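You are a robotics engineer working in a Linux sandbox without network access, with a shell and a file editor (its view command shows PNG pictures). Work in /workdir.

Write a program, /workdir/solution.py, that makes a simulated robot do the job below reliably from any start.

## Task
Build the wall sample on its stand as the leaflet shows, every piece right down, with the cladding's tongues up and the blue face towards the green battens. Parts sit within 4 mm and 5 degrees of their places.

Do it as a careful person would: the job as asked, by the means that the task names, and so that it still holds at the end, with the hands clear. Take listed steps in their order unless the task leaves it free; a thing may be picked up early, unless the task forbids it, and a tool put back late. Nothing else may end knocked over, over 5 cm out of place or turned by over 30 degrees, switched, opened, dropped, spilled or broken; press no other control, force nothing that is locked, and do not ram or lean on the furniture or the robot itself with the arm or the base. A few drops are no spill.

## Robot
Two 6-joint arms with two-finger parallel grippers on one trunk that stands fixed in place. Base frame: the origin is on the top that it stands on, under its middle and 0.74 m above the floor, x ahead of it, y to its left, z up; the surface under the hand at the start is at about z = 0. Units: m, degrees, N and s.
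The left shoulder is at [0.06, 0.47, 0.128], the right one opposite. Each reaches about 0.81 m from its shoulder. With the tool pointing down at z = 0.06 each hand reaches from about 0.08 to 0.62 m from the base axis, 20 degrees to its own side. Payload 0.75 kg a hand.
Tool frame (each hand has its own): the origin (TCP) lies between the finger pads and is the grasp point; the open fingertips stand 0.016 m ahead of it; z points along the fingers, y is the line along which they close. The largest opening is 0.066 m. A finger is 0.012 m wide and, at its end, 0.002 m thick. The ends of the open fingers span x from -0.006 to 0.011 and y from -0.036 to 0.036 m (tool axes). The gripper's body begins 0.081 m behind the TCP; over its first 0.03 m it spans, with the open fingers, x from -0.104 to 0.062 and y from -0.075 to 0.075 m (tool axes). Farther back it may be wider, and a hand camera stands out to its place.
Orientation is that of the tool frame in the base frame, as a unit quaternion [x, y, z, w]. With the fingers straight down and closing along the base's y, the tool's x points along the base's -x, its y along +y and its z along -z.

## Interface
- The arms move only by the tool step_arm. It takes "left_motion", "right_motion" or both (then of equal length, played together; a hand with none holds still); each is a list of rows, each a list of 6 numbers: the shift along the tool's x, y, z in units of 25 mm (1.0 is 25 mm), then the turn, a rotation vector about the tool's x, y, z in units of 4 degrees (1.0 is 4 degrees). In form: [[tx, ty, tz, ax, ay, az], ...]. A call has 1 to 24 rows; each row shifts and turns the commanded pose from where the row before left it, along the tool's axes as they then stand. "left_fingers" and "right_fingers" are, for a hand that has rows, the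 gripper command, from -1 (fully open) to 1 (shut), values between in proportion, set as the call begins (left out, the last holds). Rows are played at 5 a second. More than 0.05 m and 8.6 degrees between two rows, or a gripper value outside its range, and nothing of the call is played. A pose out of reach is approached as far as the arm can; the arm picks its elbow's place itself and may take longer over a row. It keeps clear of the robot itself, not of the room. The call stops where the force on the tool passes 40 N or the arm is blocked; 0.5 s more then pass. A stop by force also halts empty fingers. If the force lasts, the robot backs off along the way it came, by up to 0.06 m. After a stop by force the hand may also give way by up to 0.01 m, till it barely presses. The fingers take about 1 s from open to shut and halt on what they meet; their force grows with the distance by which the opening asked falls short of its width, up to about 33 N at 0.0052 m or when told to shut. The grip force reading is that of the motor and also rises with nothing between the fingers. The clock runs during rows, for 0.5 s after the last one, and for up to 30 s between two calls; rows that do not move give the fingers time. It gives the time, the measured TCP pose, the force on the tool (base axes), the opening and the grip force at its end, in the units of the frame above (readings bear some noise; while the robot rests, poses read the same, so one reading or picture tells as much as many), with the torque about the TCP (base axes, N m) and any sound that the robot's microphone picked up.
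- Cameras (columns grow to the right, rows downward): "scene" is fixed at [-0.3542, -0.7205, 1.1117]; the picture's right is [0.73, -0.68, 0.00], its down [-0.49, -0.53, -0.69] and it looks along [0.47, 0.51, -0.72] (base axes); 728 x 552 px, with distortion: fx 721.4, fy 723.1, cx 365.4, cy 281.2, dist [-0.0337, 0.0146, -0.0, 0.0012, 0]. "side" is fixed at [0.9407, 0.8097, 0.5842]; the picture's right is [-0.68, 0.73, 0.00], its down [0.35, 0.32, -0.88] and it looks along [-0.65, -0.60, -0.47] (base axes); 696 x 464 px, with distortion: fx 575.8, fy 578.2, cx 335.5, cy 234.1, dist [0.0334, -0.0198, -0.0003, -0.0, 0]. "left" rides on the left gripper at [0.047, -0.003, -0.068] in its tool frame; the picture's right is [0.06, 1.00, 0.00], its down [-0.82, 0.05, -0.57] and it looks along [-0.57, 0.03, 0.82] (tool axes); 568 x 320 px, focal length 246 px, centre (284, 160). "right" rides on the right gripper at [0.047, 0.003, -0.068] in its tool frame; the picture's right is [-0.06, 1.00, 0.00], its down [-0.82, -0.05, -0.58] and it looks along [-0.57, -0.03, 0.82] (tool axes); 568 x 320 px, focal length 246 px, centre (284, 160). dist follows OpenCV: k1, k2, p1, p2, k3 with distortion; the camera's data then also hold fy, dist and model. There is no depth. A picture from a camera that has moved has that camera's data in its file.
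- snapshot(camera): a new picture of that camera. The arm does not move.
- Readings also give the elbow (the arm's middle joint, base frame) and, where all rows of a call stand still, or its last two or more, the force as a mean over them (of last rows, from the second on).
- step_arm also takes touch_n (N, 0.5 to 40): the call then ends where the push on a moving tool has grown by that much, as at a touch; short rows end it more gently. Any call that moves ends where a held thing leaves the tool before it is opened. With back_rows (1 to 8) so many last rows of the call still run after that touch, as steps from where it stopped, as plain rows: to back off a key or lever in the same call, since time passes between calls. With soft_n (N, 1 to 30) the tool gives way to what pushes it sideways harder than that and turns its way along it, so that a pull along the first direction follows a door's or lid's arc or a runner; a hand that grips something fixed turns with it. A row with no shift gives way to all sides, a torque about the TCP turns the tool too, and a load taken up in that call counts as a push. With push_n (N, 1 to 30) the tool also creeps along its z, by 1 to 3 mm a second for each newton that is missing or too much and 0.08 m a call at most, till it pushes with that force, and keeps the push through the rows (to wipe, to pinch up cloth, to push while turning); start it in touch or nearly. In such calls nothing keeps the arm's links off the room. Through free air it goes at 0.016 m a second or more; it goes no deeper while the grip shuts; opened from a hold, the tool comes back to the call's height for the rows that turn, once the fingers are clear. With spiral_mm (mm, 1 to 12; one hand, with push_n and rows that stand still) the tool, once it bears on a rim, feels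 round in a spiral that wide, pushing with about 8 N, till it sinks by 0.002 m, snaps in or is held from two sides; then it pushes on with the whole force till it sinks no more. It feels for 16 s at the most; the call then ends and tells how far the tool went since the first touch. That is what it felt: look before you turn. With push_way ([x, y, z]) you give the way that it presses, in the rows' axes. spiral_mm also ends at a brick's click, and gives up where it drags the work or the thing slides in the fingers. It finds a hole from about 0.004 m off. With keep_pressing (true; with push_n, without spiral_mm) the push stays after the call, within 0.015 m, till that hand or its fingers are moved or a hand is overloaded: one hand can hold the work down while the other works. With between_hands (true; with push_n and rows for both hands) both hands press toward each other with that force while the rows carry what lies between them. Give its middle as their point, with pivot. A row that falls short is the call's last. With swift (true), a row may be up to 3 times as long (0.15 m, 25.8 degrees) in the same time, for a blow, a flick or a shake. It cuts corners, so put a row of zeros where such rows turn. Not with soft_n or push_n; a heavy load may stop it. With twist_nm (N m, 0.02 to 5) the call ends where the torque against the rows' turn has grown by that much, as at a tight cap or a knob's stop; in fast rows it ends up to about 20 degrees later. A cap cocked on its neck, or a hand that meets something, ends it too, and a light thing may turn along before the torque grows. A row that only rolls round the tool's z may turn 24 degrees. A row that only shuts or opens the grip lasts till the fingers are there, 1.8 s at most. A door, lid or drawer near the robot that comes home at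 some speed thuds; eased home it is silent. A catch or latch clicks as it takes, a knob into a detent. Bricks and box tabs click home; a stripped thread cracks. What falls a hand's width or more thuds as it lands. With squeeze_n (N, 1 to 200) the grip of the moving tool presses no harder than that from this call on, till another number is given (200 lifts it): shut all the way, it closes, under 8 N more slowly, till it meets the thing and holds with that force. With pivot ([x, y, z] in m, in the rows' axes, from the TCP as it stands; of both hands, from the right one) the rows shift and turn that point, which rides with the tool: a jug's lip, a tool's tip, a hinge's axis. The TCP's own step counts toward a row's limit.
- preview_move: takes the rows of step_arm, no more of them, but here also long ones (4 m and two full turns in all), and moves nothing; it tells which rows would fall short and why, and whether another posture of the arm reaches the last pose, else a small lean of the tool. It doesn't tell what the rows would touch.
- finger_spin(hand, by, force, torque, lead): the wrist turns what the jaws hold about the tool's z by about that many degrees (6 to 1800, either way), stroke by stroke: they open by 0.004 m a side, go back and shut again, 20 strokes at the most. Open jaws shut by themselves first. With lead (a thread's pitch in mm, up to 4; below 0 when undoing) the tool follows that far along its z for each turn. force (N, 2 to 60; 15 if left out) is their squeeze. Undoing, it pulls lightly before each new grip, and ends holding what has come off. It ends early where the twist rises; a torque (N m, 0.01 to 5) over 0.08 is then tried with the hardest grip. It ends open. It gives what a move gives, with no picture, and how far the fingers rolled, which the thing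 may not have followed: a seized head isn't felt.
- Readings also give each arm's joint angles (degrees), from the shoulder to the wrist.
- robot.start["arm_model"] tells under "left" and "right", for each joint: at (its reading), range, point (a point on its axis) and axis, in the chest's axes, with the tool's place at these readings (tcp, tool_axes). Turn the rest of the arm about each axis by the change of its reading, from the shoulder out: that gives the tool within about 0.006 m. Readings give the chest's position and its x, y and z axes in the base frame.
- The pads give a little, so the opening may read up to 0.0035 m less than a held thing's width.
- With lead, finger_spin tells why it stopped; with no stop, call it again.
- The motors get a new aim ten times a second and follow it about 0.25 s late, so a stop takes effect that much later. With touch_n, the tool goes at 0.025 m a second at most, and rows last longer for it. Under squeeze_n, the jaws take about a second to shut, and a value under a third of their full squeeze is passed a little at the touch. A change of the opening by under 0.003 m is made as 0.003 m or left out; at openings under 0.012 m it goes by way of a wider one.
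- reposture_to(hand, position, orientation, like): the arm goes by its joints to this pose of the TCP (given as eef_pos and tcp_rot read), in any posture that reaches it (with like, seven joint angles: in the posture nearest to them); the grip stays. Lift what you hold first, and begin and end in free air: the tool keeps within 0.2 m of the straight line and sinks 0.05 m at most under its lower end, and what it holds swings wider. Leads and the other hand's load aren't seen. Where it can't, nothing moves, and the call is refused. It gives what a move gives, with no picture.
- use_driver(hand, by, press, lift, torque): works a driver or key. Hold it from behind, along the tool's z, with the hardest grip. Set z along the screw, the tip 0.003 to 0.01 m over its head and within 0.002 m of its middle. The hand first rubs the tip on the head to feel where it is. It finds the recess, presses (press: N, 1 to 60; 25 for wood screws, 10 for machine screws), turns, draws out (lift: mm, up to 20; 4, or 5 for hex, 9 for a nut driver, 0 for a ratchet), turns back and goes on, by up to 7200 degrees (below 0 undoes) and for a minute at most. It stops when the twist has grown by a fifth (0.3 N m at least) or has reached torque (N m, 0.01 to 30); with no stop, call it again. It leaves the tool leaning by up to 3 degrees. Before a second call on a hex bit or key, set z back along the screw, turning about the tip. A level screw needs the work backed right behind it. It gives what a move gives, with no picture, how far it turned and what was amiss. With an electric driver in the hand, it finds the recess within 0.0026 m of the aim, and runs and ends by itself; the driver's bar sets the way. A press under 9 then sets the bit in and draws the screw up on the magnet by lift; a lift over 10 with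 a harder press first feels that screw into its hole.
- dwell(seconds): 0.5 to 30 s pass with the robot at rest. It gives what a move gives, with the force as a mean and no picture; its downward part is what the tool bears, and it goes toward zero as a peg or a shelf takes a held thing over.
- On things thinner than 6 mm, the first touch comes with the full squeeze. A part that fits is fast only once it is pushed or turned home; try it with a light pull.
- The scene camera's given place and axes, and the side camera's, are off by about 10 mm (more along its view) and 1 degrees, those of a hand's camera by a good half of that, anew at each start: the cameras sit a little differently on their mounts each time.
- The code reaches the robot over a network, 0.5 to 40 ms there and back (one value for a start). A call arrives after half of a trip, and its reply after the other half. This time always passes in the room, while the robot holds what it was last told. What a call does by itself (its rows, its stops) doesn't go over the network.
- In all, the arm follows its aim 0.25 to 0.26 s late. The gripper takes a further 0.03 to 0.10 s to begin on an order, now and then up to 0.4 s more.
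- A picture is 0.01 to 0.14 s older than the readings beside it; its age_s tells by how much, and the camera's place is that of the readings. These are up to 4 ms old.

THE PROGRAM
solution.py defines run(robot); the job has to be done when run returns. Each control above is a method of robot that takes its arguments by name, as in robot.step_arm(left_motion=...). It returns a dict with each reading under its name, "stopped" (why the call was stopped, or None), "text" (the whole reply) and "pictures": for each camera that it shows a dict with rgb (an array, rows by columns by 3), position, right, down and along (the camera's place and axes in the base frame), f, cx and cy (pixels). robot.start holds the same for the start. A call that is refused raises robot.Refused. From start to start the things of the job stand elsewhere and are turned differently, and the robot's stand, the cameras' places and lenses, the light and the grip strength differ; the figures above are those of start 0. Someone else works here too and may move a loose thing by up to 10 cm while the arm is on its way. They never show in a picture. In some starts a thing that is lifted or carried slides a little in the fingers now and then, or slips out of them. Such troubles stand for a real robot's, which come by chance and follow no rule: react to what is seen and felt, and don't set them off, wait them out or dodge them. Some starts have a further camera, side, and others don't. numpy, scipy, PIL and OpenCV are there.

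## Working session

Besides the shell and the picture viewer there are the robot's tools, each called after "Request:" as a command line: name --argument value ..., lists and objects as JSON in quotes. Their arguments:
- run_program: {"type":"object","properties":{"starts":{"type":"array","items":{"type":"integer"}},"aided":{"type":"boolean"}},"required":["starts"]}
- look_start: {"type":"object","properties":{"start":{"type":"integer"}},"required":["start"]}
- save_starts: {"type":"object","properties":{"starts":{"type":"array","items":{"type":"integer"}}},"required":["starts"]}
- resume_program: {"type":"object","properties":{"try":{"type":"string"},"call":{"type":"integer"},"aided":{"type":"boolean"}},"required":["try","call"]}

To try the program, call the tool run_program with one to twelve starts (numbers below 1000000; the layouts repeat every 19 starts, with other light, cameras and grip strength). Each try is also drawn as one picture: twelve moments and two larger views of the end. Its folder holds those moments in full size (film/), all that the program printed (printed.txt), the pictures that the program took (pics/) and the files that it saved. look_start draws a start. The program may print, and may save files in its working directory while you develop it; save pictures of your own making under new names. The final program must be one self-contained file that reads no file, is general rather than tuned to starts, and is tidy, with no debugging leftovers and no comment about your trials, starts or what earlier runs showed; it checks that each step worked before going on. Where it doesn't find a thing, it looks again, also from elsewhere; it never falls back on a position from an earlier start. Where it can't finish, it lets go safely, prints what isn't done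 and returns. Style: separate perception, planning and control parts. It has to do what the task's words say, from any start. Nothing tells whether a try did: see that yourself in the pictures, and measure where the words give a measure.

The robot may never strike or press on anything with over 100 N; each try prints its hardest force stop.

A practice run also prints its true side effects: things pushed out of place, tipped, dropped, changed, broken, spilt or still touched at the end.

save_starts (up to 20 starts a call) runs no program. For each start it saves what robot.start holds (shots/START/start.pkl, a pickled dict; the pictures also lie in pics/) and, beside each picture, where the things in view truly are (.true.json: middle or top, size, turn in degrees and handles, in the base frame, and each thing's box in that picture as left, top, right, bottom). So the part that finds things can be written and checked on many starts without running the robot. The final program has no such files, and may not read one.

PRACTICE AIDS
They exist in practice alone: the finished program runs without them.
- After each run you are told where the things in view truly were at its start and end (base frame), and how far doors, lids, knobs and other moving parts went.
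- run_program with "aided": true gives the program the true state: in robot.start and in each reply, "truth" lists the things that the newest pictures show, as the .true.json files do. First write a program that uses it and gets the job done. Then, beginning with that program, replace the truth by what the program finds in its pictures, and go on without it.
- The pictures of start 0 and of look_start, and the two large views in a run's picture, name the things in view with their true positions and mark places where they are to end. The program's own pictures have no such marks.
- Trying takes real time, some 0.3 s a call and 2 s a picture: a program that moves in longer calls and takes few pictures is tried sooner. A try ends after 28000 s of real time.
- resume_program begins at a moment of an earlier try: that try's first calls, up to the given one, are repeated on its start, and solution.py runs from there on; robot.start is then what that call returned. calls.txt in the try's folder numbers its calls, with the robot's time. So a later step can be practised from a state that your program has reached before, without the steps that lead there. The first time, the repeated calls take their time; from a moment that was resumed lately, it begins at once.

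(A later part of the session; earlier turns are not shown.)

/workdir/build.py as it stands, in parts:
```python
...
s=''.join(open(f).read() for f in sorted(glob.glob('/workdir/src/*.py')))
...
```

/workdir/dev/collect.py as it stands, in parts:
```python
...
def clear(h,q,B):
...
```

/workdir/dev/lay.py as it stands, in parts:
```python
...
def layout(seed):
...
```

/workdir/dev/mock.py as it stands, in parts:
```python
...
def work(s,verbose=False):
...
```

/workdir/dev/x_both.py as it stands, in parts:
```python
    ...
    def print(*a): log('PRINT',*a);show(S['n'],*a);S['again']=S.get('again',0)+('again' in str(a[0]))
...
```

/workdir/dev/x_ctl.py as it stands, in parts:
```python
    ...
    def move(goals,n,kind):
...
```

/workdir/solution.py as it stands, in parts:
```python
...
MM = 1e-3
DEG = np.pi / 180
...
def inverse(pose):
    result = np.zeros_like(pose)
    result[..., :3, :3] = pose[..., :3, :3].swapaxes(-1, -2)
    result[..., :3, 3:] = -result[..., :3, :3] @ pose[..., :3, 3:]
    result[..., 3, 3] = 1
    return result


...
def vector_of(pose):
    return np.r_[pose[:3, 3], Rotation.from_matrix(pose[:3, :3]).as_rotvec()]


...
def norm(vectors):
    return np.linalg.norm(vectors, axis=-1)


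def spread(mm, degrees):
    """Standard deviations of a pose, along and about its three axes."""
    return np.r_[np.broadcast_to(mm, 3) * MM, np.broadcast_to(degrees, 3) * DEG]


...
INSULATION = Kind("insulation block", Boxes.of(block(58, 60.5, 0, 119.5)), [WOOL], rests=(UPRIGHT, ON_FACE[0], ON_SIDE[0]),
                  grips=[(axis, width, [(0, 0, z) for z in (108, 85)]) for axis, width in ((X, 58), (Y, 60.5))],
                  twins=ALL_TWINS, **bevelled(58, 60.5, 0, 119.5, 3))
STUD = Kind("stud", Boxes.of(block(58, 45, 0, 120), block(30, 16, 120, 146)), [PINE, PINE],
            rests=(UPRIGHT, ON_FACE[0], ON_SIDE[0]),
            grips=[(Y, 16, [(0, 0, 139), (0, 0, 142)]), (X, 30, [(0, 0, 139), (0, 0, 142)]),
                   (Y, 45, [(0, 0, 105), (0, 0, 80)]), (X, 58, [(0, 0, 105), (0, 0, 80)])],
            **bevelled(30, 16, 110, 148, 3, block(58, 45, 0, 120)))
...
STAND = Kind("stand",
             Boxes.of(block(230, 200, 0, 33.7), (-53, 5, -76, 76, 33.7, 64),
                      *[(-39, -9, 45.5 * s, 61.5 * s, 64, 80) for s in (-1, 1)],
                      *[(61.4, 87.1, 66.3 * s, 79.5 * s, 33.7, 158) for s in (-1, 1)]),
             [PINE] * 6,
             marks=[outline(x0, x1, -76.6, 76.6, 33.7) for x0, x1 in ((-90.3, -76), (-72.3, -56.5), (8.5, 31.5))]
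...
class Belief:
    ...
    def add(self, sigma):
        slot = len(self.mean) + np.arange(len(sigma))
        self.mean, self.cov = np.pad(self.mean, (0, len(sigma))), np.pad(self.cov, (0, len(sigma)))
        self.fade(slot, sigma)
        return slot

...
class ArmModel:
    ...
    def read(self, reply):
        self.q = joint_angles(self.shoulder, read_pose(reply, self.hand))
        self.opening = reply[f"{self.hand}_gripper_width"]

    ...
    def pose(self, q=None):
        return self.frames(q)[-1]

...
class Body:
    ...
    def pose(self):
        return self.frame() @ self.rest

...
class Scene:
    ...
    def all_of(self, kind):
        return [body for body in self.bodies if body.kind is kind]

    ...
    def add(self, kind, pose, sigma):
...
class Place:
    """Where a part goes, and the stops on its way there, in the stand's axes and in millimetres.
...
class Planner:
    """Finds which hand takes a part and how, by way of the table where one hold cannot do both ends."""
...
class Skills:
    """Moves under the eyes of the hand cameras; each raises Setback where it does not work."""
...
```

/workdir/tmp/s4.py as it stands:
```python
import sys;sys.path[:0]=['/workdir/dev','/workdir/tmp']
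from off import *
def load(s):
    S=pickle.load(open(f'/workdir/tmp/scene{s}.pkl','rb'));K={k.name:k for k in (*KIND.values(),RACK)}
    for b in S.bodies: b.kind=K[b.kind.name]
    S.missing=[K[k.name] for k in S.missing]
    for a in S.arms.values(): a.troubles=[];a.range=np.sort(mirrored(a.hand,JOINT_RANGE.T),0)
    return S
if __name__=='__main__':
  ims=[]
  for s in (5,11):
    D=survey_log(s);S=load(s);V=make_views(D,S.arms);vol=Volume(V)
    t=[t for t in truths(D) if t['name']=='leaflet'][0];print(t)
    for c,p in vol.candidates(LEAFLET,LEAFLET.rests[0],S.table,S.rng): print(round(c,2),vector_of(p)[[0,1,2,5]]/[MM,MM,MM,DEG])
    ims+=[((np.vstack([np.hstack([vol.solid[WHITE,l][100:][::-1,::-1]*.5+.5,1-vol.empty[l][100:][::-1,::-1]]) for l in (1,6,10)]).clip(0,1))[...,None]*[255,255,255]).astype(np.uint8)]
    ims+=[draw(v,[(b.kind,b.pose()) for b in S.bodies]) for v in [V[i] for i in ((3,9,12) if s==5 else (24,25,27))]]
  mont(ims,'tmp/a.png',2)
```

```bash
cd /workdir && cat dev/mock.py dev/rand.py dev/lay.py dev/x_trace.py dev/x_inject.py build.py; cat src/60_control.py
```

```text
"""Runs the job on a perfect kinematic robot with perfect perception: tests planning only."""
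import sys;sys.path[:0]=['/workdir/dev','/workdir/tmp']
from s4 import *
import traceback
class Mock:
    Refused=RuntimeError
    def __init__(s,start):
        s.start=start;s.pose={h:read_pose(start,h) for h in HANDS};s.open={h:.066 for h in HANDS};s.calls=0;s.pics=0;s.rows=0;s.width=0;s.worst=[]
    def step_arm(s,**k):
        s.calls+=1
        for h in HANDS:
            if f'{h}_motion' in k:
                for r in k[f'{h}_motion']: s.pose[h]=s.pose[h]@pose_of(np.array(r)*Drive.ROW_UNITS);s.rows+=1
            if f'{h}_fingers' in k: s.open[h]=max(.033*(1-k[f'{h}_fingers']),s.width)
        r=dict(stopped=None,text='')
        for h in HANDS: r.update({f'{h}_eef_pos':s.pose[h][:3,3],f'{h}_tcp_rot':Rotation.from_matrix(s.pose[h][:3,:3]).as_quat(),f'{h}_gripper_width':s.open[h]})
        return r
def work(s,verbose=False):
    D=survey_log(s);R=Mock(D['start']);S=load(s);S.lost=[];S.rng=np.random.default_rng(int(os.environ.get('SEED',0)));out=[f'{s}:'];t0=time.time()
    sol.Scene=lambda start:S
    sol.print=lambda *a:out.append('<<'+' '.join(map(str,a))+'>>')
    Drive.PLAY=Drive.PLAY_BY_REACH=np.zeros(6)
    Drive.press=lambda d,tool,f:d.glide(tool)
    J=Job(R);K=J.skills
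    for a in K.arms:
        a.q=mirrored(a.hand,PARKED);R.pose[a.hand]=link_frames(a.shoulder,a.q)[-1];K.drives[a].aim=R.pose[a.hand]
    def picture(arm):
        R.pics+=1;v=View(D['start']['pictures'][arm.hand],arm,S.other(arm));return imagined(v,arm.q)
    K.picture=picture;S.observe=lambda *a,**k:{};S.reconsider=S.find_held=lambda *a:None;J.survey=lambda:None;S.search=lambda v:[S.add(b.kind,b.pose(),FLAT) for b in list(S.lost)]
    K.tour=lambda stops:[picture(K.arms[0])]
    def fr(views,body,pose): body.put(pose,FLAT,body.carrier);return 1
    S.find_released=fr
    g=K.grip
    def grip(m):
        R.width=m.width;g(m);R.width=0
        out.append(f"{m.body.kind.name[:2]}.{m.arm.hand[0].upper()}{m.width/MM:.0f}@{np.arccos(-m.tool()[2,2])/DEG:.0f}={m.cost:.0f}"+(f"~{(m.skew/DEG).round()}" if m.skew.any() else ""))
    K.grip=grip
    po=K.post_observer
    def post(body,way):
        po(body,way);o=S.other(body.carrier);st=S.all_of(STAND)[0]
        out.append('[%.1f%s%.0f]'%(expected_error(picture(o),body,st.pose()@way.stops[-1],st,S.things(body,st))/MM,'-|+'[1+int(np.sign(way.stops[-1][2,1]))],way.end[2,3]/MM))
    K.post_observer=post
    r0=sol.route
    def route(arm,a,b,carried,obs,*x):
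        t=time.time();p=r0(arm,a,b,carried,obs,*x)
        if p is None or time.time()-t>3:
            pickle.dump((arm,a,b,carried,obs),open(f'/workdir/tmp/route_{s}_{R.calls}.pkl','wb'));out.append(f'(route {R.calls} {time.time()-t:.0f}s)')
        if p is None and os.environ.get('STOP'): raise Unfinished('route')
        if p is not None:
            P=np.array([a,*p]);g=clearance(arm,np.concatenate([np.linspace(u,v,40) for u,v in zip(P,P[1:])]),carried,obs)
            if g.min()<.012: out.append(f'(gap {g[0]/MM:.0f}/{g.min()/MM:.0f}/{g[-1]/MM:.0f})')
        return p
    sol.route=route;pp=K.post
    def post2(o,b,*a):
        if not isinstance(b.carrier,ArmModel): out.append('LOOK')
        pp(o,b,*a)
    K.post=post2
    try: J.build();J.stand_clear()
    except Exception as e: out.append('FAIL '+(repr(e) if isinstance(e,Unfinished) else traceback.format_exc()))
    sol.route=r0
    return ' '.join(out)+f' calls {R.calls} rows {R.rows} pics {R.pics} {time.time()-t0:.0f}s'
if __name__=='__main__':
    from multiprocessing import Pool
    for o in Pool(2,maxtasksperchild=1).imap(work,list(map(int,sys.argv[1:])) or STARTS,1): print(o,flush=True)
"""Planning test on made-up layouts: a known layout with everything turned and shifted at random."""
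import sys;sys.path[:0]=['/workdir/dev','/workdir/tmp']
import mock
from mock import *
base_load=mock.load
def shuffled(s,seed):
    S=base_load(s);S.lost=[];rng=np.random.default_rng(seed)
    feet=[a.foot() for a in S.arms.values()]
    for _ in range(2):
      for b in S.bodies:
        if b.kind in (RACK,LEAFLET,*SHEETS) or b.boxes().bottom()>0.003 or b.kind.levelled(b.pose())[1]>3*DEG: continue
        others=Boxes.join([S.things(b),*feet])
        for _ in range(300):
            c=b.kind.centre(b.pose())*[1,1,0];d=np.r_[rng.uniform(-1,1,2)*(0.025 if b.kind is STAND else 0.04),0]
            p=shift(c+d)@turn(Z,rng.uniform(0,2*np.pi))@shift(-c)@b.pose()
            n=c+d;r=min(norm(n[:2]-a.shoulder[:2]) for a in S.arms.values())
            if b.kind.boxes.at(p).gap(others)>0.025 and n[0]>0.02 and 0.17<r<0.6 and abs(n[1])<0.63:
                b.put(p,FLAT);break
    return S
def job(seed):
    s=STARTS[seed%len(STARTS)];mock.load=lambda s:shuffled(s,seed)
    return f'seed {seed} '+mock.work(s)
if __name__=='__main__':
    from multiprocessing import Pool
    a=list(map(int,sys.argv[1:]));seeds=range(*a) if len(a)==2 and a[1]>a[0]+1 and not os.environ.get('LIST') else a
    for o in Pool(2,maxtasksperchild=1).imap(job,seeds,1): print(o,flush=True)
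"""Made-up layouts that resemble the real ones, and a planner-only loop over them."""
import sys;sys.path[:0]=['/workdir/dev','/workdir/tmp']
from s4 import *
import traceback
REG={'batten':((0,.52),(0,.42)),'stud':((.08,.61),(-.58,-.03)),'insulation block':((.12,.57),(-.7,-.38)),'top plate':((.07,.46),(-.7,-.4)),'cladding board':((.02,.5),(-.7,-.11))}
def layout(seed):
    S=load(STARTS[seed%len(STARTS)]);S.lost=[];rng=np.random.default_rng(seed);fy=S.all_of(FIBRE)[0].pose()[1,3]
    feet=Boxes.join([a.foot() for a in S.arms.values()]);todo=[b for b in S.bodies if b.kind not in (RACK,LEAFLET,*SHEETS)]
    todo.sort(key=lambda b:(b.kind is not STAND,b.kind is not PLATE,b.kind is not INSULATION))
    while todo:
        b=todo[0];others=S.things(*todo)
        for _ in range(5000):
            if b.kind is STAND:
                p=shift([rng.uniform(.19,.33),fy-rng.uniform(.14,.215),0])@turn(Z,(90*rng.integers(4)+rng.uniform(-25,25))*DEG)
                if b.kind.boxes.at(p).gap(others)>0.003: break
                continue
            (x0,x1),(y0,y1)=REG[b.kind.name];c=np.array([rng.uniform(x0,x1),fy+rng.uniform(y0,y1),0])
            lying=rng.random()<{'batten':.1,'stud':.03}.get(b.kind.name,0)
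            p=shift(c)@turn(Z,rng.uniform(0,2*np.pi))@b.kind.rests[rng.integers(1,3) if lying else 0]
            r=min(norm(c[:2]-a.shoulder[:2]) for a in S.arms.values());B=b.kind.boxes.at(p)
            if B.gap(others)>0.025 and B.gap(feet)>0.003 and .15<r<.59 and abs(c[1])<.62: break
        else: print('no room')
        b.put(p,FLAT);todo.pop(0)
    S.rng=np.random.default_rng(int(os.environ.get('SEED',0)))
    return S
def tag(m): return f"{m.body.kind.name[:2]}.{m.arm.hand[0].upper()}{m.width/MM:.0f}@{np.arccos(np.clip(-m.tool()[2,2],-1,1))/DEG:.0f}={m.cost:.0f}"+(f"~{(m.skew/DEG).round()}" if m.skew.any() else "")
def plan(seed):
    t0=time.time();S=layout(seed);P=Planner(S);st=S.all_of(STAND)[0];out=[f'{seed} {(vector_of(st.pose())[[0,1,5]]/[MM,MM,DEG]).round()}']
    for k,place in enumerate(WALL):
        for n in range(4):
            bodies=[b for b in S.all_of(place.kind) if b.carrier is None];m=P.next_move(place,bodies)
            if m is None: out.append('NOPICK '+str([(b.kind.centre(b.pose())/MM).round().tolist() for b in bodies]));break
            out.append(tag(m))
            if m.spot is None: break
            m.body.put(m.spot,FLAT)
        if m is None or m.spot is not None:
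            e=P.ends(place,bodies);out.append(f'FAIL{k}:{place.kind.name[:5]} ends '+str([int(np.isfinite(c).sum()) for c in e.values()]))
        (m.body if m else bodies[0]).put(st.pose()@place.pose(),FLAT,st)
    return ' '.join(out)+f' {time.time()-t0:.0f}s'
if __name__=='__main__':
    from multiprocessing import Pool
    a=list(map(int,sys.argv[2:]));seeds=range(*a) if sys.argv[1]=='r' else a
    for o in Pool(2).imap(plan,seeds,1): print(o,flush=True)
# ---- development tracing (not part of the program) ----
def _instrument():
    import pickle,time,os,functools,traceback
    np.set_printoptions(suppress=True,precision=1,linewidth=220)
    os.makedirs('st',exist_ok=True);F=open('trace.txt','w',buffering=1);S=dict(n=0,pic=0,t0=time.time(),truth={},reply={},depth=0,scene=None)
    NAME={STAND:'sample stand',PLASTER:'plasterboard piece',STRAND:'strand board piece',FIBRE:'fibre board piece',BATTEN:'treated batten',STUD:'tenoned stud',INSULATION:'insulation block',PLATE:'top plate',CLADDING:'cladding board'}
    U=spread(1,1)
    import sys,types
    M=sys.modules['sol']=types.ModuleType('sol')
    for c in (Scene,Belief,ArmModel,Body,Kind,Boxes): c.__module__='sol';setattr(M,c.__name__,c)
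    def log(*a): F.write(f"{S['n']:4d} {time.time()-S['t0']:4.0f} "+' '*S['depth']+' '.join(map(str,a))+'\n')
    class Abort(Exception): pass
    class Robot:
        def __init__(s,r): s.r=r;s.start=r.start;s.Refused=r.Refused
        def __getattr__(s,name):
            def call(**k):
                if S['n']>int(os.environ.get('MAXCALLS',1400)) or S.get('again',0)>9: raise Abort()
                r=getattr(s.r,name)(**k);S['n']+=1
                if name=='snapshot': S['truth']=r.get('truth',[]);S['picture']=r['pictures'][k['camera']]
                else:
                    S['reply']=r
                    if r['stopped']: log('STOPPED',r['stopped'],[(r[h+'_eef_pos'],r[h+'_gripper_width'],r[h+'_force']) for h in HANDS if h+'_motion' in k],r['text'][-200:] if 'left the tool' in r['stopped'] else '')
                return r
            return call
    def true_of(body):
        T=[t for t in S['truth'] if t['name']==NAME.get(body.kind)];st=[t for t in S['truth'] if t['name']=='sample stand'];sb=S['scene'].all_of(STAND)
        if st and sb: S['C']=sb[0].pose()@inverse(shift([*st[0]['centre'][:2],0])@turn(Z,st[0]['yaw']*DEG))
        if not T or 'C' not in S or body.kind is STAND: return ''
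        p=inverse(S['C'])@body.pose();c=transform(p,np.array([[0,0,body.kind.height/2]]))[0];t=min(T,key=lambda t:norm(c-t['centre']))
        e=(c-t['centre'])/MM
        if sb: e=e@(inverse(S['C'])@sb[0].pose())[:3,:3]
        return f"err{e} yaw{(np.arctan2(p[1,0],p[0,0])/DEG-t['yaw']+90)%180-90:.1f} tilt {np.arccos(abs(p[2,2]).clip(0,1))/DEG:.1f}/{t['tilt']}"
    def wrap(cls,name,before=None,after=None):
        f=getattr(cls,name)
        @functools.wraps(f)
        def g(*a,**k):
            if before: log(name,before(*a,**k))
            S['depth']+=bool(before)
            try: r=f(*a,**k)
            except Exception as e: log(name,'raised',repr(e));raise
            finally: S['depth']-=bool(before)
            if after:
                t=after(r,*a,**k)
                if t: log(name,'->',t)
            return r
        setattr(cls,name,g)
    def mv(m): return 'None' if m is None else f"{m.body.kind.name} {m.arm.hand} w{m.width/MM:.0f} lean{np.arccos(-m.tool()[2,2])/DEG:.0f} cost{m.cost:.0f} at{m.tool()[:3,3]/MM} grasp{m.grasp[:3,3]/MM} {'' if m.spot is None else 'spot'+str(m.spot[:3,3]/MM)}"
    def followed(r,d,path,pace=0,touching=False):
        a=d.arm;e=vector_of(inverse(a.pose(path[-1]))@a.pose());e=(a.pose()[:3,3]-a.pose(path[-1])[:3,3])/MM
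        return f"{a.hand[0]}{'T' if touching else ' '} n{len(path)} e{e} dq{((a.q-path[-1])/DEG*10).round().astype(int)} F{np.round(S['reply'][a.hand+'_force']).astype(int)}"+(f" q{(a.q/DEG).round().astype(int)}" if pace>.02 else '')
    wrap(Drive,'follow',None,followed)
    fo=Drive.follow;CT=open('ctl.pkl','wb',buffering=0)
    def follow(d,path,pace=0.03,touching=False):
        q0,l0=d.arm.q,d.lag.copy();fo(d,path,pace,touching)
        pickle.dump((S['n'],d.arm.hand,q0,path[-1],d.arm.q,l0,d.lag.copy(),touching,d.arm.opening,S['reply'][d.arm.hand+'_force'],S['reply'][d.arm.hand+'_wrist_torque']),CT)
    Drive.follow=follow
    wrap(Drive,'fingers',None,lambda r,d,o:f'{o/MM:.1f} reads {d.arm.opening/MM:.1f} force {S["reply"][d.arm.hand+"_grip_force"]}')
    wrap(Drive,'press',lambda *a:'')
    wrap(Drive,'descend',None,lambda r,*a:'' if r else 'JAM')
    def pictured(v,k,arm):
        S['scene']=k.scene;p=dict(S['picture']);p['rgb']=cv2.imencode('.png',p['rgb'])[1]
        pickle.dump(dict(scene=k.scene,hand=arm.hand,picture=p,truth=S['truth']),open(f"st/{S['n']:04d}.pkl",'wb'))
    wrap(Skills,'picture',None,pictured)
    ob=Scene.observe;tr=Scene.track
    def track(s,view,body,extra=None):
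        f=tr(s,view,body,extra);S.setdefault('fits',{}).setdefault(body,[]).append(f);return f
    def observe(s,view,bodies,may_move=False):
        S['fits']={};P={b:inverse(view.arm.pose(view.q)@view.arm.camera_mount())@b.pose() for b in bodies};r=ob(s,view,bodies,may_move)
        if may_move or len(s.missing)<3 and S['depth']>1:
            for b in r:
                d=vector_of(inverse(P[b])@inverse(view.camera)@b.pose())/U
                log(f" see {view.arm.hand[0]} {b.kind.name[:6]:6} n{S['fits'][b][0].count} q",'/'.join(f'{f.quality:.2f}' for f in S['fits'][b]),'d',d,true_of(b))
        return r
    Scene.observe=observe;Scene.track=track
    wrap(Scene,'search',lambda s,v:len(v),lambda r,s,v:f'missing {[k.name for k in s.missing]}')
    wrap(Scene,'lose',lambda s,b:b.kind.name)
    wrap(Scene,'likeliest',None,lambda r,s,v,k,p,m,*a:None if np.allclose(r,p) or not a else f'SWITCH {k.name} {vector_of(inverse(p)@r)/U}')
    wrap(Scene,'find_released',lambda *a:'',lambda r,s,v,b,p:f'merit {r:.2f} off {vector_of(inverse(p)@b.pose())/U} {true_of(b)}')
    wrap(Planner,'next_move',None,lambda r,*a:mv(r))
    for n in ('take','set_down','insert','push_down','back_off','post_observer','let_go','tour'): wrap(Skills,n,lambda *a:'')
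    wrap(Skills,'grip',None,lambda r,k,m:f"slid {vector_of(m.body.on_carrier()@m.grasp)/U}")
    wrap(Job,'seat',lambda j,b,p:b.kind.name,lambda r,*a:str(r))
    wrap(Skills,'advance',lambda k,b,p,s:f"{b.kind.name[:6]} {(p[0][:3,3]/MM)}->{p[-1][:3,3]/MM} roll{p[0][2,1]/DEG:.0f}",lambda r,k,b,*a:f"{'ok' if r else 'JAM'} at {vector_of(k.scene.on_stand(b))/U} {true_of(b)}")
    wrap(Skills,'release',lambda *a:'')
    fh=Scene.find_held
    def find_held(s,views,body):
        p=body.pose();fh(s,views,body)
        if not np.allclose(p,body.pose()): log('HELD switch',vector_of(inverse(p)@body.pose())/U,true_of(body))
    Scene.find_held=find_held
    wrap(Job,'recover',lambda *a:'')
    global run,print
    plain,show=run,print
    def print(*a): log('PRINT',*a);show(S['n'],*a);S['again']=S.get('again',0)+('again' in str(a[0]))
    def run(robot):
        try: plain(Robot(robot))
        except Abort: print('WATCHDOG')
        except Exception: print(traceback.format_exc()[-900:])
        show(f"calls {S['n']} real {time.time()-S['t0']:.0f} cpu {time.process_time():.0f} t {S['reply']['t']} rss {__import__('resource').getrusage(0).ru_maxrss//1000}")


_instrument()


# ---- development: pretends that the stand was moved, by shifting what is believed of it ----
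def _inject():
    import os
    when={'78':(1,(60,-55)),'79':(1,(-22,22)),'80':(3,(50,30)),'81':(10,(-30,-40))}.get(os.getcwd()[-2:]);n=[0];ins=Skills.insert
    def insert(k,body,way,aside):
        n[0]+=1
        if when and n[0]==when[0]:
            st=k.scene.all_of(STAND)[0];st.put(shift([when[1][0]*MM,when[1][1]*MM,0])@st.pose(),spread([.5,.5,.2],[.1,.1,.2]));print('INJECTED')
        return ins(k,body,way,aside)
    Skills.insert=insert


_inject()
import glob,sys
extra=[a for a in sys.argv[1:]]
s=''.join(open(f).read() for f in sorted(glob.glob('/workdir/src/*.py')))
open('/workdir/dev/sol.py','w').write(s.rstrip()+'\n')
open('/workdir/solution.py','w').write(s.rstrip()+'\n'+''.join('\n\n'+open(f).read() for f in extra))
# ======================================================================================
# Control
# ======================================================================================

FINGERTIPS = np.array([[x, 0, z] for x in (-0.02, 0.02) for z in (-0.02, 0.016)])
STRIDE, SHORT_STRIDE = 0.011, 0.007  # the longest steps near things and into a slot
JAM = 0.005  # the lag that tells that a step met something


class Setback(Exception):
    """A step did not work, and has to be planned afresh."""


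class Drive:
    """Moves one arm so that its joints read what is asked, in spite of their friction.

    Each joint trails its command by a play that opposes its last motion, which is allowed for.
    The command also carries a bias, which is learnt from where the joints come to rest.
    """

    PLAY = np.array([0.28, -0.08, 0.43, 0.14, 0.11, 0.28]) * DEG
    PLAY_BY_REACH = np.array([0, 1.68, 0, 0, 0, 0]) * DEG
    ROW_UNITS = np.r_[[0.025] * 3, [4 * DEG] * 3]

    def __init__(self, robot, arm):
        self.robot, self.arm = robot, arm
        self.start_afresh()

    def start_afresh(self):
        self.aim, self.lag = link_frames(self.arm.shoulder, self.arm.q)[-1], np.zeros(6)

    def step(self, rows, **options):
        """Plays rows; tells whether the arm reached them all. If not, its command starts afresh from where it is."""
        hand = self.arm.hand
        try:
            reply = self.robot.step_arm(**{f"{hand}_motion": rows}, **options)
        except self.robot.Refused as refusal:
            self.start_afresh()
            raise Setback(f"the {hand} arm refused a move: {refusal}") from refusal
        self.arm.read(reply)
        reached = not reply["stopped"] and "out of reach" not in reply["text"]
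        if not reached:
            self.start_afresh()
        if reply["stopped"]:
            raise Setback(f"the {hand} arm stopped: {reply['stopped']}")
        return reached

    def follow(self, path, pace=0.03, touching=False):
        """Goes through the postures of path, easing in and out; pace is the hand's way in one row."""
        start = self.arm.q
        path = np.array([start, *path])
        legs = np.maximum(travel(self.arm, path[:-1], path[1:]), np.abs(np.diff(path, axis=0)).max(1) * 0.3)
        along = np.r_[0, np.cumsum(legs + 1e-6)]
        speeds = np.ones(int(along[-1] / pace) + 3)
        speeds[[0, -1]], speeds[-2] = 0.4, 0.7
        postures = np.stack([np.interp(np.cumsum(speeds) / speeds.sum() * along[-1], along, joint) for joint in path.T], 1)
        rows = []
        for before, posture in zip([start, *postures], postures):
            self.lag = np.clip(self.lag + (posture - before) / (0.06 * DEG), -1, 1)
            reach = norm(link_frames(np.zeros(3), posture)[4][:2, 3])
            command = posture + (self.PLAY + self.PLAY_BY_REACH * reach) * self.lag
            command[0] = np.clip(command[0], *self.arm.range[:, 0])
            rows += self.rows_to(link_frames(self.arm.shoulder, command)[-1])
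        rows.append([0.0] * 6)
        reached = all(self.step(rows[first:first + 24]) for first in range(0, len(rows), 24))
        if not reached and travel(self.arm, self.arm.q, path[-1]) > 0.008:
            self.arm.troubles.append(path[-1])
            raise Setback(f"the {self.arm.hand} arm fell short")
        if reached and not touching:
            bias = min(0.5 + along[-1] / 0.2, 1) * (path[-1] - self.arm.q)
            self.aim = link_frames(self.arm.shoulder, command - bias)[-1]

    def rows_to(self, aim):
        motion = vector_of(inverse(self.aim) @ aim)
        count = int(max(norm(motion[:3]) / 0.048, norm(motion[3:]) / (8.3 * DEG))) + 1
        part = pose_of(np.r_[0, 0, 0, motion[3:] / count])[:3, :3]
        self.aim = aim
        return [(np.r_[motion[:3] @ np.linalg.matrix_power(part, i), motion[3:]] / count / self.ROW_UNITS).tolist()
                for i in range(count)]

    def glide(self, tool, pace=0.015, touching=False):
        """Moves the tool along a straight line."""
        path = self.arm.solve(steps(self.arm.pose(), tool, 0.015))
        if self.arm.slack(path).min() < min(self.arm.slack(self.arm.q), 0) - 1.5 * DEG:
            raise Setback(f"the {self.arm.hand} arm does not reach")
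        self.follow(path, pace, touching)

    def miss(self, tool, points):
        """How far points that ride with the tool are from where this pose would have them."""
        return transform(self.arm.pose(), points) - transform(tool, points)

    def settle(self, tool, points, tolerance):
        """Corrects until points that ride with the tool are this near their places, as seen from above."""
        for _ in range(4):
            if norm(self.miss(tool, points) * [1, 1, 0.3]).max() < tolerance:
                break
            self.glide(tool)

    def stride(self, tool, points):
        """One step near things, with a second try for joints that stick; tells whether the points got down."""
        for extra in (0, 0.004):
            self.glide(raised(-extra) @ tool, touching=True)
            if self.miss(tool, points)[:, Z].max() < JAM:
                return True
        return False

    def descend(self, tool):
        """Goes to this pose stride by stride; tells whether it got there without meeting anything."""
        return all(self.stride(step, FINGERTIPS) for step in steps(self.arm.pose(), tool, STRIDE))

    def press(self, tool, firmness):
        """Lowers the tool past this pose until it is held back by firmness (a distance), then eases off."""
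        for extra in (0.001, 0.004, 0.007):
            goal = raised(-firmness - extra) @ tool
            self.glide(goal, touching=True)
            if self.arm.pose()[2, 3] - goal[2, 3] > firmness:
                break
        self.lag[:] = 0
        self.follow([self.arm.q], touching=True)

    def fingers(self, opening):
        command = float(np.clip(1 - 2 * opening / FULL_OPENING, -1, 1))
        self.step([[0.0] * 6], **{f"{self.arm.hand}_fingers": command})
```

```bash
cd /workdir && python3 build.py && python3 tmp/unused.py; time python3 dev/mock.py > tmp/mock_new.txt 2>&1; cat tmp/mock_new.txt
```

```text
once: ['run']
attrs never read: set()
0: (gap 60/8/11) pl.L12@7=8 [0.9+12] st.L15@11=1 [1.1-12] cl.L19@30=23 [0.8+104] cl.L19@30=19 [0.9+108] cl.R19@21=13 cl.L19@30=6 [0.9+114] ba.L38@14=2 [1.4|12] ba.L38@45=14 ba.L38@14=3 [1.1|12] fi.L22@14=2 [0.9+12] in.R60@14=9 in.L60@14=3 [1.0|64] st.L30@30=4 [1.7|64] st.R30@7=4 [1.6|64] to.R58@30=6 [0.9|184] calls 462 rows 3045 pics 271 38s
1: pl.L12@14=19 pl.R12@45=4 [0.9-12] st.L15@45=19 (gap 33/7/7) st.R15@0=2 [1.3+12] cl.R19@0=17 [0.9+80] cl.R19@0=13 [0.9+74] cl.R19@45=16 (gap 31/11/11) cl.R19@0=5 [0.9+114] ba.L38@30=3 [0.9|12] ba.L25@154=21~[ 0. 13.] ba.L38@45=8 [0.8|12] fi.L22@21=57 fi.R22@60=25 fi.R22@7=4 [0.8+12] in.R60@21=2 [1.2|64] st.R16@21=3 [1.2|64] st.R45@14=12 st.R16@45=6 [1.4|64] to.R58@7=4 [0.8|184] calls 556 rows 3679 pics 295 61s
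2: (gap 60/8/11) pl.L12@7=9 [0.9+12] st.L15@10=1 [1.0+12] cl.L19@21=4 [1.0+34] cl.R19@14=8 cl.L19@7=2 [0.8+74] cl.L19@30=3 [0.9+114] ba.L38@0=1 [1.2|12] ba.L38@0=2 [1.0|12] fi.L22@7=1 [0.9-12] in.R58@7=9 in.L60@7=3 [0.9|64] st.L16@21=2 [1.2|64] st.R30@30=4 [1.5|64] to.R58@17=14~[0. 8.] to.L58@7=2 [1.2|184] calls 476 rows 3172 pics 278 44s
3: pl.L12@7=1 [0.8-12] st.L15@7=2 [1.1-12] cl.R19@14=3 [0.9-34] (gap 31/8/8) cl.R19@0=3 [1.0-74] cl.R19@30=5 [1.0+114] ba.L38@14=3 [1.1|12] ba.L38@124=9 [1.2|12] fi.L22@7=4 [0.8-12] in.R58@21=10 in.L60@30=3 [1.2|64] st.R16@30=6 [1.4|64] st.R16@45=5 [1.3|64] to.R58@14=16 (gap 35/10/10) to.L58@0=5 [0.8|184] calls 460 rows 2992 pics 268 35s
4: pl.L12@7=3 [0.9-12] st.L15@21=8 [0.8-12] cl.R19@14=3 [1.0-34] cl.R19@7=1 [1.0-74] cl.R19@7=1 [0.9-114] ba.L38@30=5 [0.9|12] ba.L38@45=6 [1.1|12] fi.L22@30=19 fi.R22@30=5 [1.5-12] in.R60@7=4 [1.5|64] st.R30@30=5 [1.1|64] st.R16@21=3 [1.3|64] to.R58@45=11 [1.0|184] calls 434 rows 2894 pics 264 35s
5: (gap 60/10/10) pl.L12@0=9 [0.9-12] st.L15@11=1 [1.3-12] cl.L19@14=5 [1.0-34] cl.R19@21=6 [0.9-74] cl.R19@21=6 [0.9-114] ba.L38@0=2 [2.0|12] ba.L38@0=1 [2.0|12] fi.L22@0=2 [0.9-12] in.R58@14=8 in.L60@14=2 [2.2|64] st.L16@14=3 [1.1|64] st.L16@30=3 [1.3|64] to.R58@0=10 to.L58@14=3 [0.8|184] calls 451 rows 2905 pics 270 36s
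6: (gap 60/8/11) pl.L12@14=9 [1.0+12] st.L15@10=1 [1.4+12] cl.L19@21=5 [1.1+34] cl.L19@0=3 [1.1+74] cl.L19@31=4 [1.0-114] ba.L38@0=1 [0.9|12] ba.L38@7=3 [1.3|12] fi.L22@0=1 [1.2+12] in.R60@45=8 (gap 10/10/54) [0.8|64] st.R16@60=7 [0.9|64] st.R58@21=10 st.L16@30=4 [1.3|64] to.R58@14=9 to.L58@7=2 [1.2|184] calls 457 rows 2986 pics 270 35s
8: pl.L12@7=16 pl.R12@14=2 [0.9+12] st.L15@30=5 [1.0+12] cl.L19@30=11 cl.L19@14=2 [1.0-34] cl.R19@14=17 (gap 31/8/8) (gap 60/6/6) cl.L19@7=4 [0.9+74] cl.R19@30=14 (gap 30/8/8) cl.L19@14=3 [1.0+114] ba.L38@30=3 [1.1|12] ba.L38@45=13 ba.L38@14=2 [0.9|12] fi.L22@21=5 [0.9+12] in.R60@30=5 [1.1|64] st.R16@45=5 [1.1|64] st.R16@14=5 [1.0|64] to.R58@30=12~[ 0. 13.] [0.8|184] calls 520 rows 3528 pics 284 56s
9: pl.L12@6=1 [0.9-12] st.L15@14=3 [1.0-12] cl.R19@14=3 [1.1-34] cl.R19@0=2 [1.0-74] cl.R19@30=11 cl.R19@0=2 [0.9-114] ba.L38@21=3 [2.0|12] ba.L38@21=3 [1.4|12] fi.L22@7=5 [0.8-12] in.R58@0=13 in.L60@45=7 [1.1|64] st.L30@30=5 [1.0|64] st.R58@30=11 st.L16@30=4 [1.0|64] to.R58@21=14 to.L58@14=6 [0.8|184] calls 486 rows 3171 pics 278 39s
10: pl.L12@1=1 [0.9-12] st.L15@7=2 [1.4-12] cl.R19@21=4 [0.9-34] cl.R19@14=3 [1.0-74] cl.R19@14=3 [0.9-114] ba.L38@14=2 [2.1|12] ba.L38@21=2 [2.0|12] fi.L22@7=4 [0.9-12] in.R60@0=11 in.L60@30=5 [1.5|64] st.L30@21=4 [1.0|64] st.L16@45=5 [1.2|64] (gap 60/8/8) to.R58@45=22 to.L58@21=5 [0.8|184] calls 451 rows 3026 pics 268 34s
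11: pl.L12@0=3 [0.8-12] st.L15@21=17 st.R15@0=4 [1.2-12] cl.R19@14=3 [1.0-34] cl.R19@7=2 [0.9-74] cl.R19@0=8~[ 0. 30.] [0.9-114] ba.L25@14=21 ba.R25@30=14 [1.2|22] ba.L38@30=6 [1.0|12] fi.L22@21=17 fi.R22@21=4 [1.1-12] in.R60@7=3 [1.6|64] st.L16@45=6 [1.3|64] st.R16@30=3 [1.2|64] to.R58@14=5 [1.2|184] calls 493 rows 3409 pics 279 38s
12: (gap 60/11/13) pl.L12@1=9 [0.9-12] st.L15@8=1 [1.2-12] cl.L19@14=3 [1.0-34] cl.L19@7=2 [1.0-74] cl.R19@0=8 cl.L19@0=2 [0.9-114] ba.L38@14=2 [2.4|12] ba.L38@0=1 [2.3|12] fi.L22@7=1 [1.0-12] in.R60@0=7 in.L60@21=2 [1.8|64] st.L30@45=8 [1.1|64] st.R16@60=9 [1.2|64] to.R58@7=10 to.L58@7=2 [0.8|184] calls 465 rows 2999 pics 272 37s
13: pl.L12@7=4 [0.9+12] st.L15@30=19 st.R15@30=5 [1.4-12] cl.R19@14=5 [1.2-34] cl.R19@14=3 [1.0-74] (gap 35/9/9) cl.R19@7=4~[ 0. 13.] [1.0+114] ba.L38@30=6 [1.0|12] ba.L25@7=14 ba.L38@45=7 [1.1|12] fi.L22@30=19 fi.R22@21=4 [1.0-12] in.R60@7=4 [1.1|64] st.L16@30=6 [1.3|64] st.R45@0=17 st.R16@45=5 [1.3|64] to.R58@30=4 [1.2|184] calls 492 rows 3435 pics 282 42s
14: pl.L12@1=19 pl.L12@45=8 [0.9-12] st.L15@45=6 [0.9-12] cl.R19@30=8 [1.4+34] LOOK cl.R19@21=5 [0.8+74] cl.R19@48=8~[ 0. 21.] [0.8+114] ba.L38@0=3 [1.3|12] ba.L38@44=8~[ 0. 21.] [1.3|12] fi.L22@7=2 [0.9+12] in.R58@45=11 in.L60@14=3 [1.0|64] st.L30@30=5 [1.0|64] st.R45@14=9 st.L30@21=3 [1.4|64] to.R58@45=9 [0.8|184] calls 501 rows 3358 pics 282 41s
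15: (gap 60/9/13) pl.L12@8=7 [1.0+12] st.L15@10=1 [1.2+12] cl.L19@21=4 [1.2-34] LOOK cl.R19@14=9 cl.L19@7=2 [1.1+74] cl.R19@0=8 cl.L19@14=2 [0.9-114] ba.L38@7=1 [1.6|12] ba.L38@0=1 [1.0|12] fi.L22@7=1 [1.2+12] in.R60@45=9 [1.1|64] st.L16@60=7 [1.2|64] st.R16@45=7 [1.1|64] to.R58@0=16~[ -0. -13.] to.L58@14=2 [1.3|184] calls 480 rows 3228 pics 278 45s
16: pl.L12@7=2 [0.9-12] st.L15@14=4 [1.1-12] cl.R19@14=3 [1.1-34] cl.R19@7=2 [1.0-74] cl.R19@7=2 [1.0-114] ba.L25@7=10 ba.R38@30=4 [1.1|12] ba.L38@21=3 [1.4|12] fi.L22@30=19 fi.R22@7=5 [0.9-12] in.R60@14=5 [1.0|64] st.R16@30=5 [1.2|64] st.R16@30=6 [0.8|64] to.R58@0=6 [1.2|184] calls 457 rows 3166 pics 270 36s
17: (gap 60/10/10) pl.L12@0=9 [0.9+12] st.L15@10=1 [1.1-12] cl.L19@21=5 [1.2+34] cl.R19@14=9 cl.L19@0=2 [1.1+74] cl.R19@45=6 [0.8-114] ba.L38@0=1 [1.1|12] ba.L38@14=2 [1.1|12] fi.L22@7=1 [0.9-12] in.R60@14=9 in.L60@7=3 [1.0|64] st.L16@30=5 [1.4|64] st.R30@60=10 [1.4|64] to.R58@7=10 to.L58@7=2 [0.9|184] calls 474 rows 3135 pics 276 40s
18: pl.L12@1=20 pl.L12@60=8 [0.8-12] st.L15@45=7 [0.8-12] cl.R19@14=3 [1.1+34] cl.R19@7=2 [1.0+74] cl.R19@30=3 [0.9+114] ba.L38@45=10 ba.R38@7=2 [1.2|12] ba.L38@7=6 [1.1|12] fi.L22@30=4 [0.8-12] in.R60@7=3 [0.9|64] st.R16@7=2 [1.3|64] st.R30@21=6 [1.1|64] to.R58@7=4 [1.0|184] calls 443 rows 2824 pics 272 40s
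real	6m17.456s
user	11m47.228s
sys	0m20.551s
```

```bash
cd /workdir && cat > dev/laymock.py <<'E'
"""The whole job on the mock robot, on lay.py's made-up layouts."""
import sys;sys.path[:0]=['/workdir/dev','/workdir/tmp']
import mock,lay
from mock import *
def job(seed):
    mock.load=lambda s:lay.layout(seed)
    return f'seed {seed} '+mock.work(STARTS[seed%len(STARTS)])
if __name__=='__main__':
    from multiprocessing import Pool
    a=list(map(int,sys.argv[2:]));seeds=range(*a) if sys.argv[1]=='r' else a
    for o in Pool(2,maxtasksperchild=1).imap(job,seeds,1): print(o,flush=True)
E
time python3 dev/laymock.py l 3 34 89 1 7 8 30 45 2>&1 | tee tmp/lm1.txt
```

```text
seed 3 3: st.L58@14=2 pl.L12@0=21 pl.R12@45=8 [0.8+12] st.L15@21=21 st.R15@45=7 [1.0+12] cl.R19@30=7 [0.9+34] cl.R19@30=4 [0.9+74] cl.R19@21=6 [0.9+114] ba.L38@0=4 [1.3|12] to.R58@7=52 to.R58@14=51 to.R58@14=52 to.R58@7=50 FAIL Unfinished('the batten could not be fitted') calls 342 rows 2193 pics 177 56s
seed 34 17: st.L58@14=2 (gap 31/10/10) pl.L12@0=26 pl.L12@45=6 [0.9-12] st.L15@31=5 [0.9-12] cl.L19@21=3 [1.2-34] cl.R19@30=5 [0.8+74] cl.R19@21=7 [0.9+114] ba.L38@0=2 [1.3|12] ba.L38@0=1 [1.1|12] fi.L22@7=2 [1.0+12] in.R58@14=10 in.L60@14=3 [0.9|64] st.R45@14=10 st.L30@30=4 [1.0|64] st.L16@30=7 [1.4|64] to.R58@0=11 to.L58@30=4 [0.9|184] calls 514 rows 3294 pics 288 42s
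seed 89 18: pl.L12@14=4 [0.8-12] st.L15@30=5 [0.9+12] cl.R19@14=3 [1.2+34] cl.R19@0=1 [1.1-74] st.R30@30=53 cl.R19@48=7~[ 20. -24.] [1.0-114] ba.L25@30=12 ba.R38@21=3 [1.1|12] ba.L38@30=6 [1.1|12] fi.L22@0=16 fi.L22@45=6 [0.7-12] in.R60@7=2 [0.9|64] st.R16@7=2 [1.2|64] st.R30@30=5 [1.2|64] to.R58@7=2 [1.4|184] calls 474 rows 3143 pics 279 43s
seed 1 1: pl.L12@14=17 pl.R12@30=2 [0.8+12] st.L15@21=15 st.R15@21=2 [1.1+12] cl.R19@14=3 [1.2+34] cl.R19@14=1 [0.8+74] (gap 35/1/1) cl.R19@14=19 cl.R19@14=1 [0.9+114] ba.L25@45=10 ba.R38@14=2 [1.2|12] ba.L25@21=11 ba.R38@14=3 [1.3|12] fi.L22@0=16 fi.L22@45=6 [0.8-12] in.R60@7=2 [0.9|64] st.R16@0=2 [1.2|64] st.R30@30=4 [1.1|64] to.R58@7=2 [0.8|184] calls 528 rows 3379 pics 294 45s
seed 7 8: pl.L12@14=6 [0.9+12] st.L15@30=3 [0.9+12] cl.R19@21=5 [0.9-34] cl.R19@45=11 cl.L19@14=2 [0.8+74] cl.R19@14=8~[ -0. -21.] [1.0-114] ba.L38@7=2 [1.0|12] ba.L38@7=6 [1.0|12] fi.L22@30=3 [0.9+12] in.R60@7=3 [0.8|64] st.R30@45=7 [1.0|64] st.R16@7=2 [1.3|64] to.R58@30=4 [0.9|184] calls 434 rows 2900 pics 266 38s
seed 8 9: pl.L12@6=17 pl.R12@45=5 [0.7+12] st.L15@14=17 st.R15@45=5 [0.9+12] cl.R19@14=7 [0.9+34] cl.R19@14=4 [0.9+74] cl.L19@30=3 [0.9-114] ba.L25@21=11 ba.R38@14=3 [1.4|12] ba.L38@7=3 [1.1|12] fi.L22@21=3 [0.8+12] in.R60@7=4 [1.0|64] st.R16@0=2 [1.5|64] st.R30@30=7 [0.7|64] to.R58@21=3 [0.9|184] calls 481 rows 3262 pics 278 41s
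/workdir/dev/mock.py:36: RuntimeWarning: invalid value encountered in arccos
  out.append(f"{m.body.kind.name[:2]}.{m.arm.hand[0].upper()}{m.width/MM:.0f}@{np.arccos(-m.tool()[2,2])/DEG:.0f}={m.cost:.0f}"+(f"~{(m.skew/DEG).round()}" if m.skew.any() else ""))
seed 30 13: pl.L12@7=16 pl.R12@30=2 [1.0+12] st.L15@21=18 st.R15@21=5 [1.1+12] cl.R19@7=5 [1.1+34] cl.R19@21=11 cl.R19@0=4 [0.9+74] cl.R19@30=22 cl.R19@nan=4 [1.0+114] ba.L38@30=3 [1.2|12] ba.L38@45=10 [1.0|12] fi.L22@30=21 fi.R22@30=7 [0.9+12] in.R60@21=2 [1.3|64] st.R16@21=3 [0.9|64] st.R16@21=3 [1.5|64] to.R58@7=3 [0.9|184] calls 509 rows 3359 pics 286 49s
seed 45 10: pl.L12@7=2 [0.8+12] st.L15@21=2 [1.0-12] cl.R19@21=5 [1.0-34] cl.R19@21=3 [0.8-74] cl.R19@46=7~[ 0. 21.] [1.1-114] ba.L38@7=2 [1.1|12] ba.L38@30=14 ba.L38@21=7 [1.1|12] fi.L22@21=2 [0.8-12] in.R60@14=4 [0.9|64] (gap 8/8/60) st.L30@30=3 [3.2|64] st.R16@14=3 [1.4|64] to.R58@45=5 [0.9|184] calls 445 rows 2891 pics 266 36s
real	2m58.887s
user	5m33.511s
sys	0m13.417s
```

```bash
cd /workdir && cat > dev/x_force.py <<'E'
# ---- development: makes the planner choose the stand slide, the side entries and a withdrawal ----
def _force():
    import os
    number=int(os.getcwd()[-3:]) if os.getcwd()[-3:].isdigit() else 0
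    ir=Planner.in_reach;origin=[]
    def in_reach(p,stand,spare):
        if not origin: origin.append(stand);return False
        d=vector_of(inverse(origin[0])@stand)
        return (spare<3*DEG or norm(d[:2])>0.012 and abs(d[5])>7*DEG) and ir(p,stand,spare)
    Planner.in_reach=in_reach
    en=Place.entries
    def entries(pl):
        for cost,stops,entry in en(pl): yield cost+6*(bool(pl.sideways) and cost==0),stops,entry
    Place.entries=entries
    sl=Skills.slide
    def slide(k,move):
        U=spread(1,1);print('SLIDE from',(vector_of(move.body.pose())/U).round(1),'to',(vector_of(move.spot)/U).round(1),move.arm.hand)
        sl(k,move);print('SLID to',[(vector_of(s.pose())/U).round(1) for s in k.scene.all_of(STAND)])
    Skills.slide=slide
    ins=Skills.insert;done=set();bo=Skills.back_off;skip=[]
    def insert(k,body,way,aside):
        if body.kind in (STUD,INSULATION): print('ENTRY',body.kind.name,(way.stops[0][:3,3]/MM).round())
        if number%2 and body.kind in (STUD,INSULATION) and body.kind not in done and abs(way.stops[0][1,3])>0.1:
            done.add(body.kind);ins(k,body,replace(way,stops=way.stops[:3],entry=way.entry[:0]),aside);skip.append(1);print('FORCED withdrawal');return False
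        return ins(k,body,way,aside)
    def back_off(k,arm):
        if skip: return skip.clear()
        return bo(k,arm)
    Skills.insert=insert;Skills.back_off=back_off


_force()
E
python3 build.py dev/x_trace.py dev/x_force.py && python3 -c "import ast;ast.parse(open('solution.py').read())"
```

```text
(no output)
```

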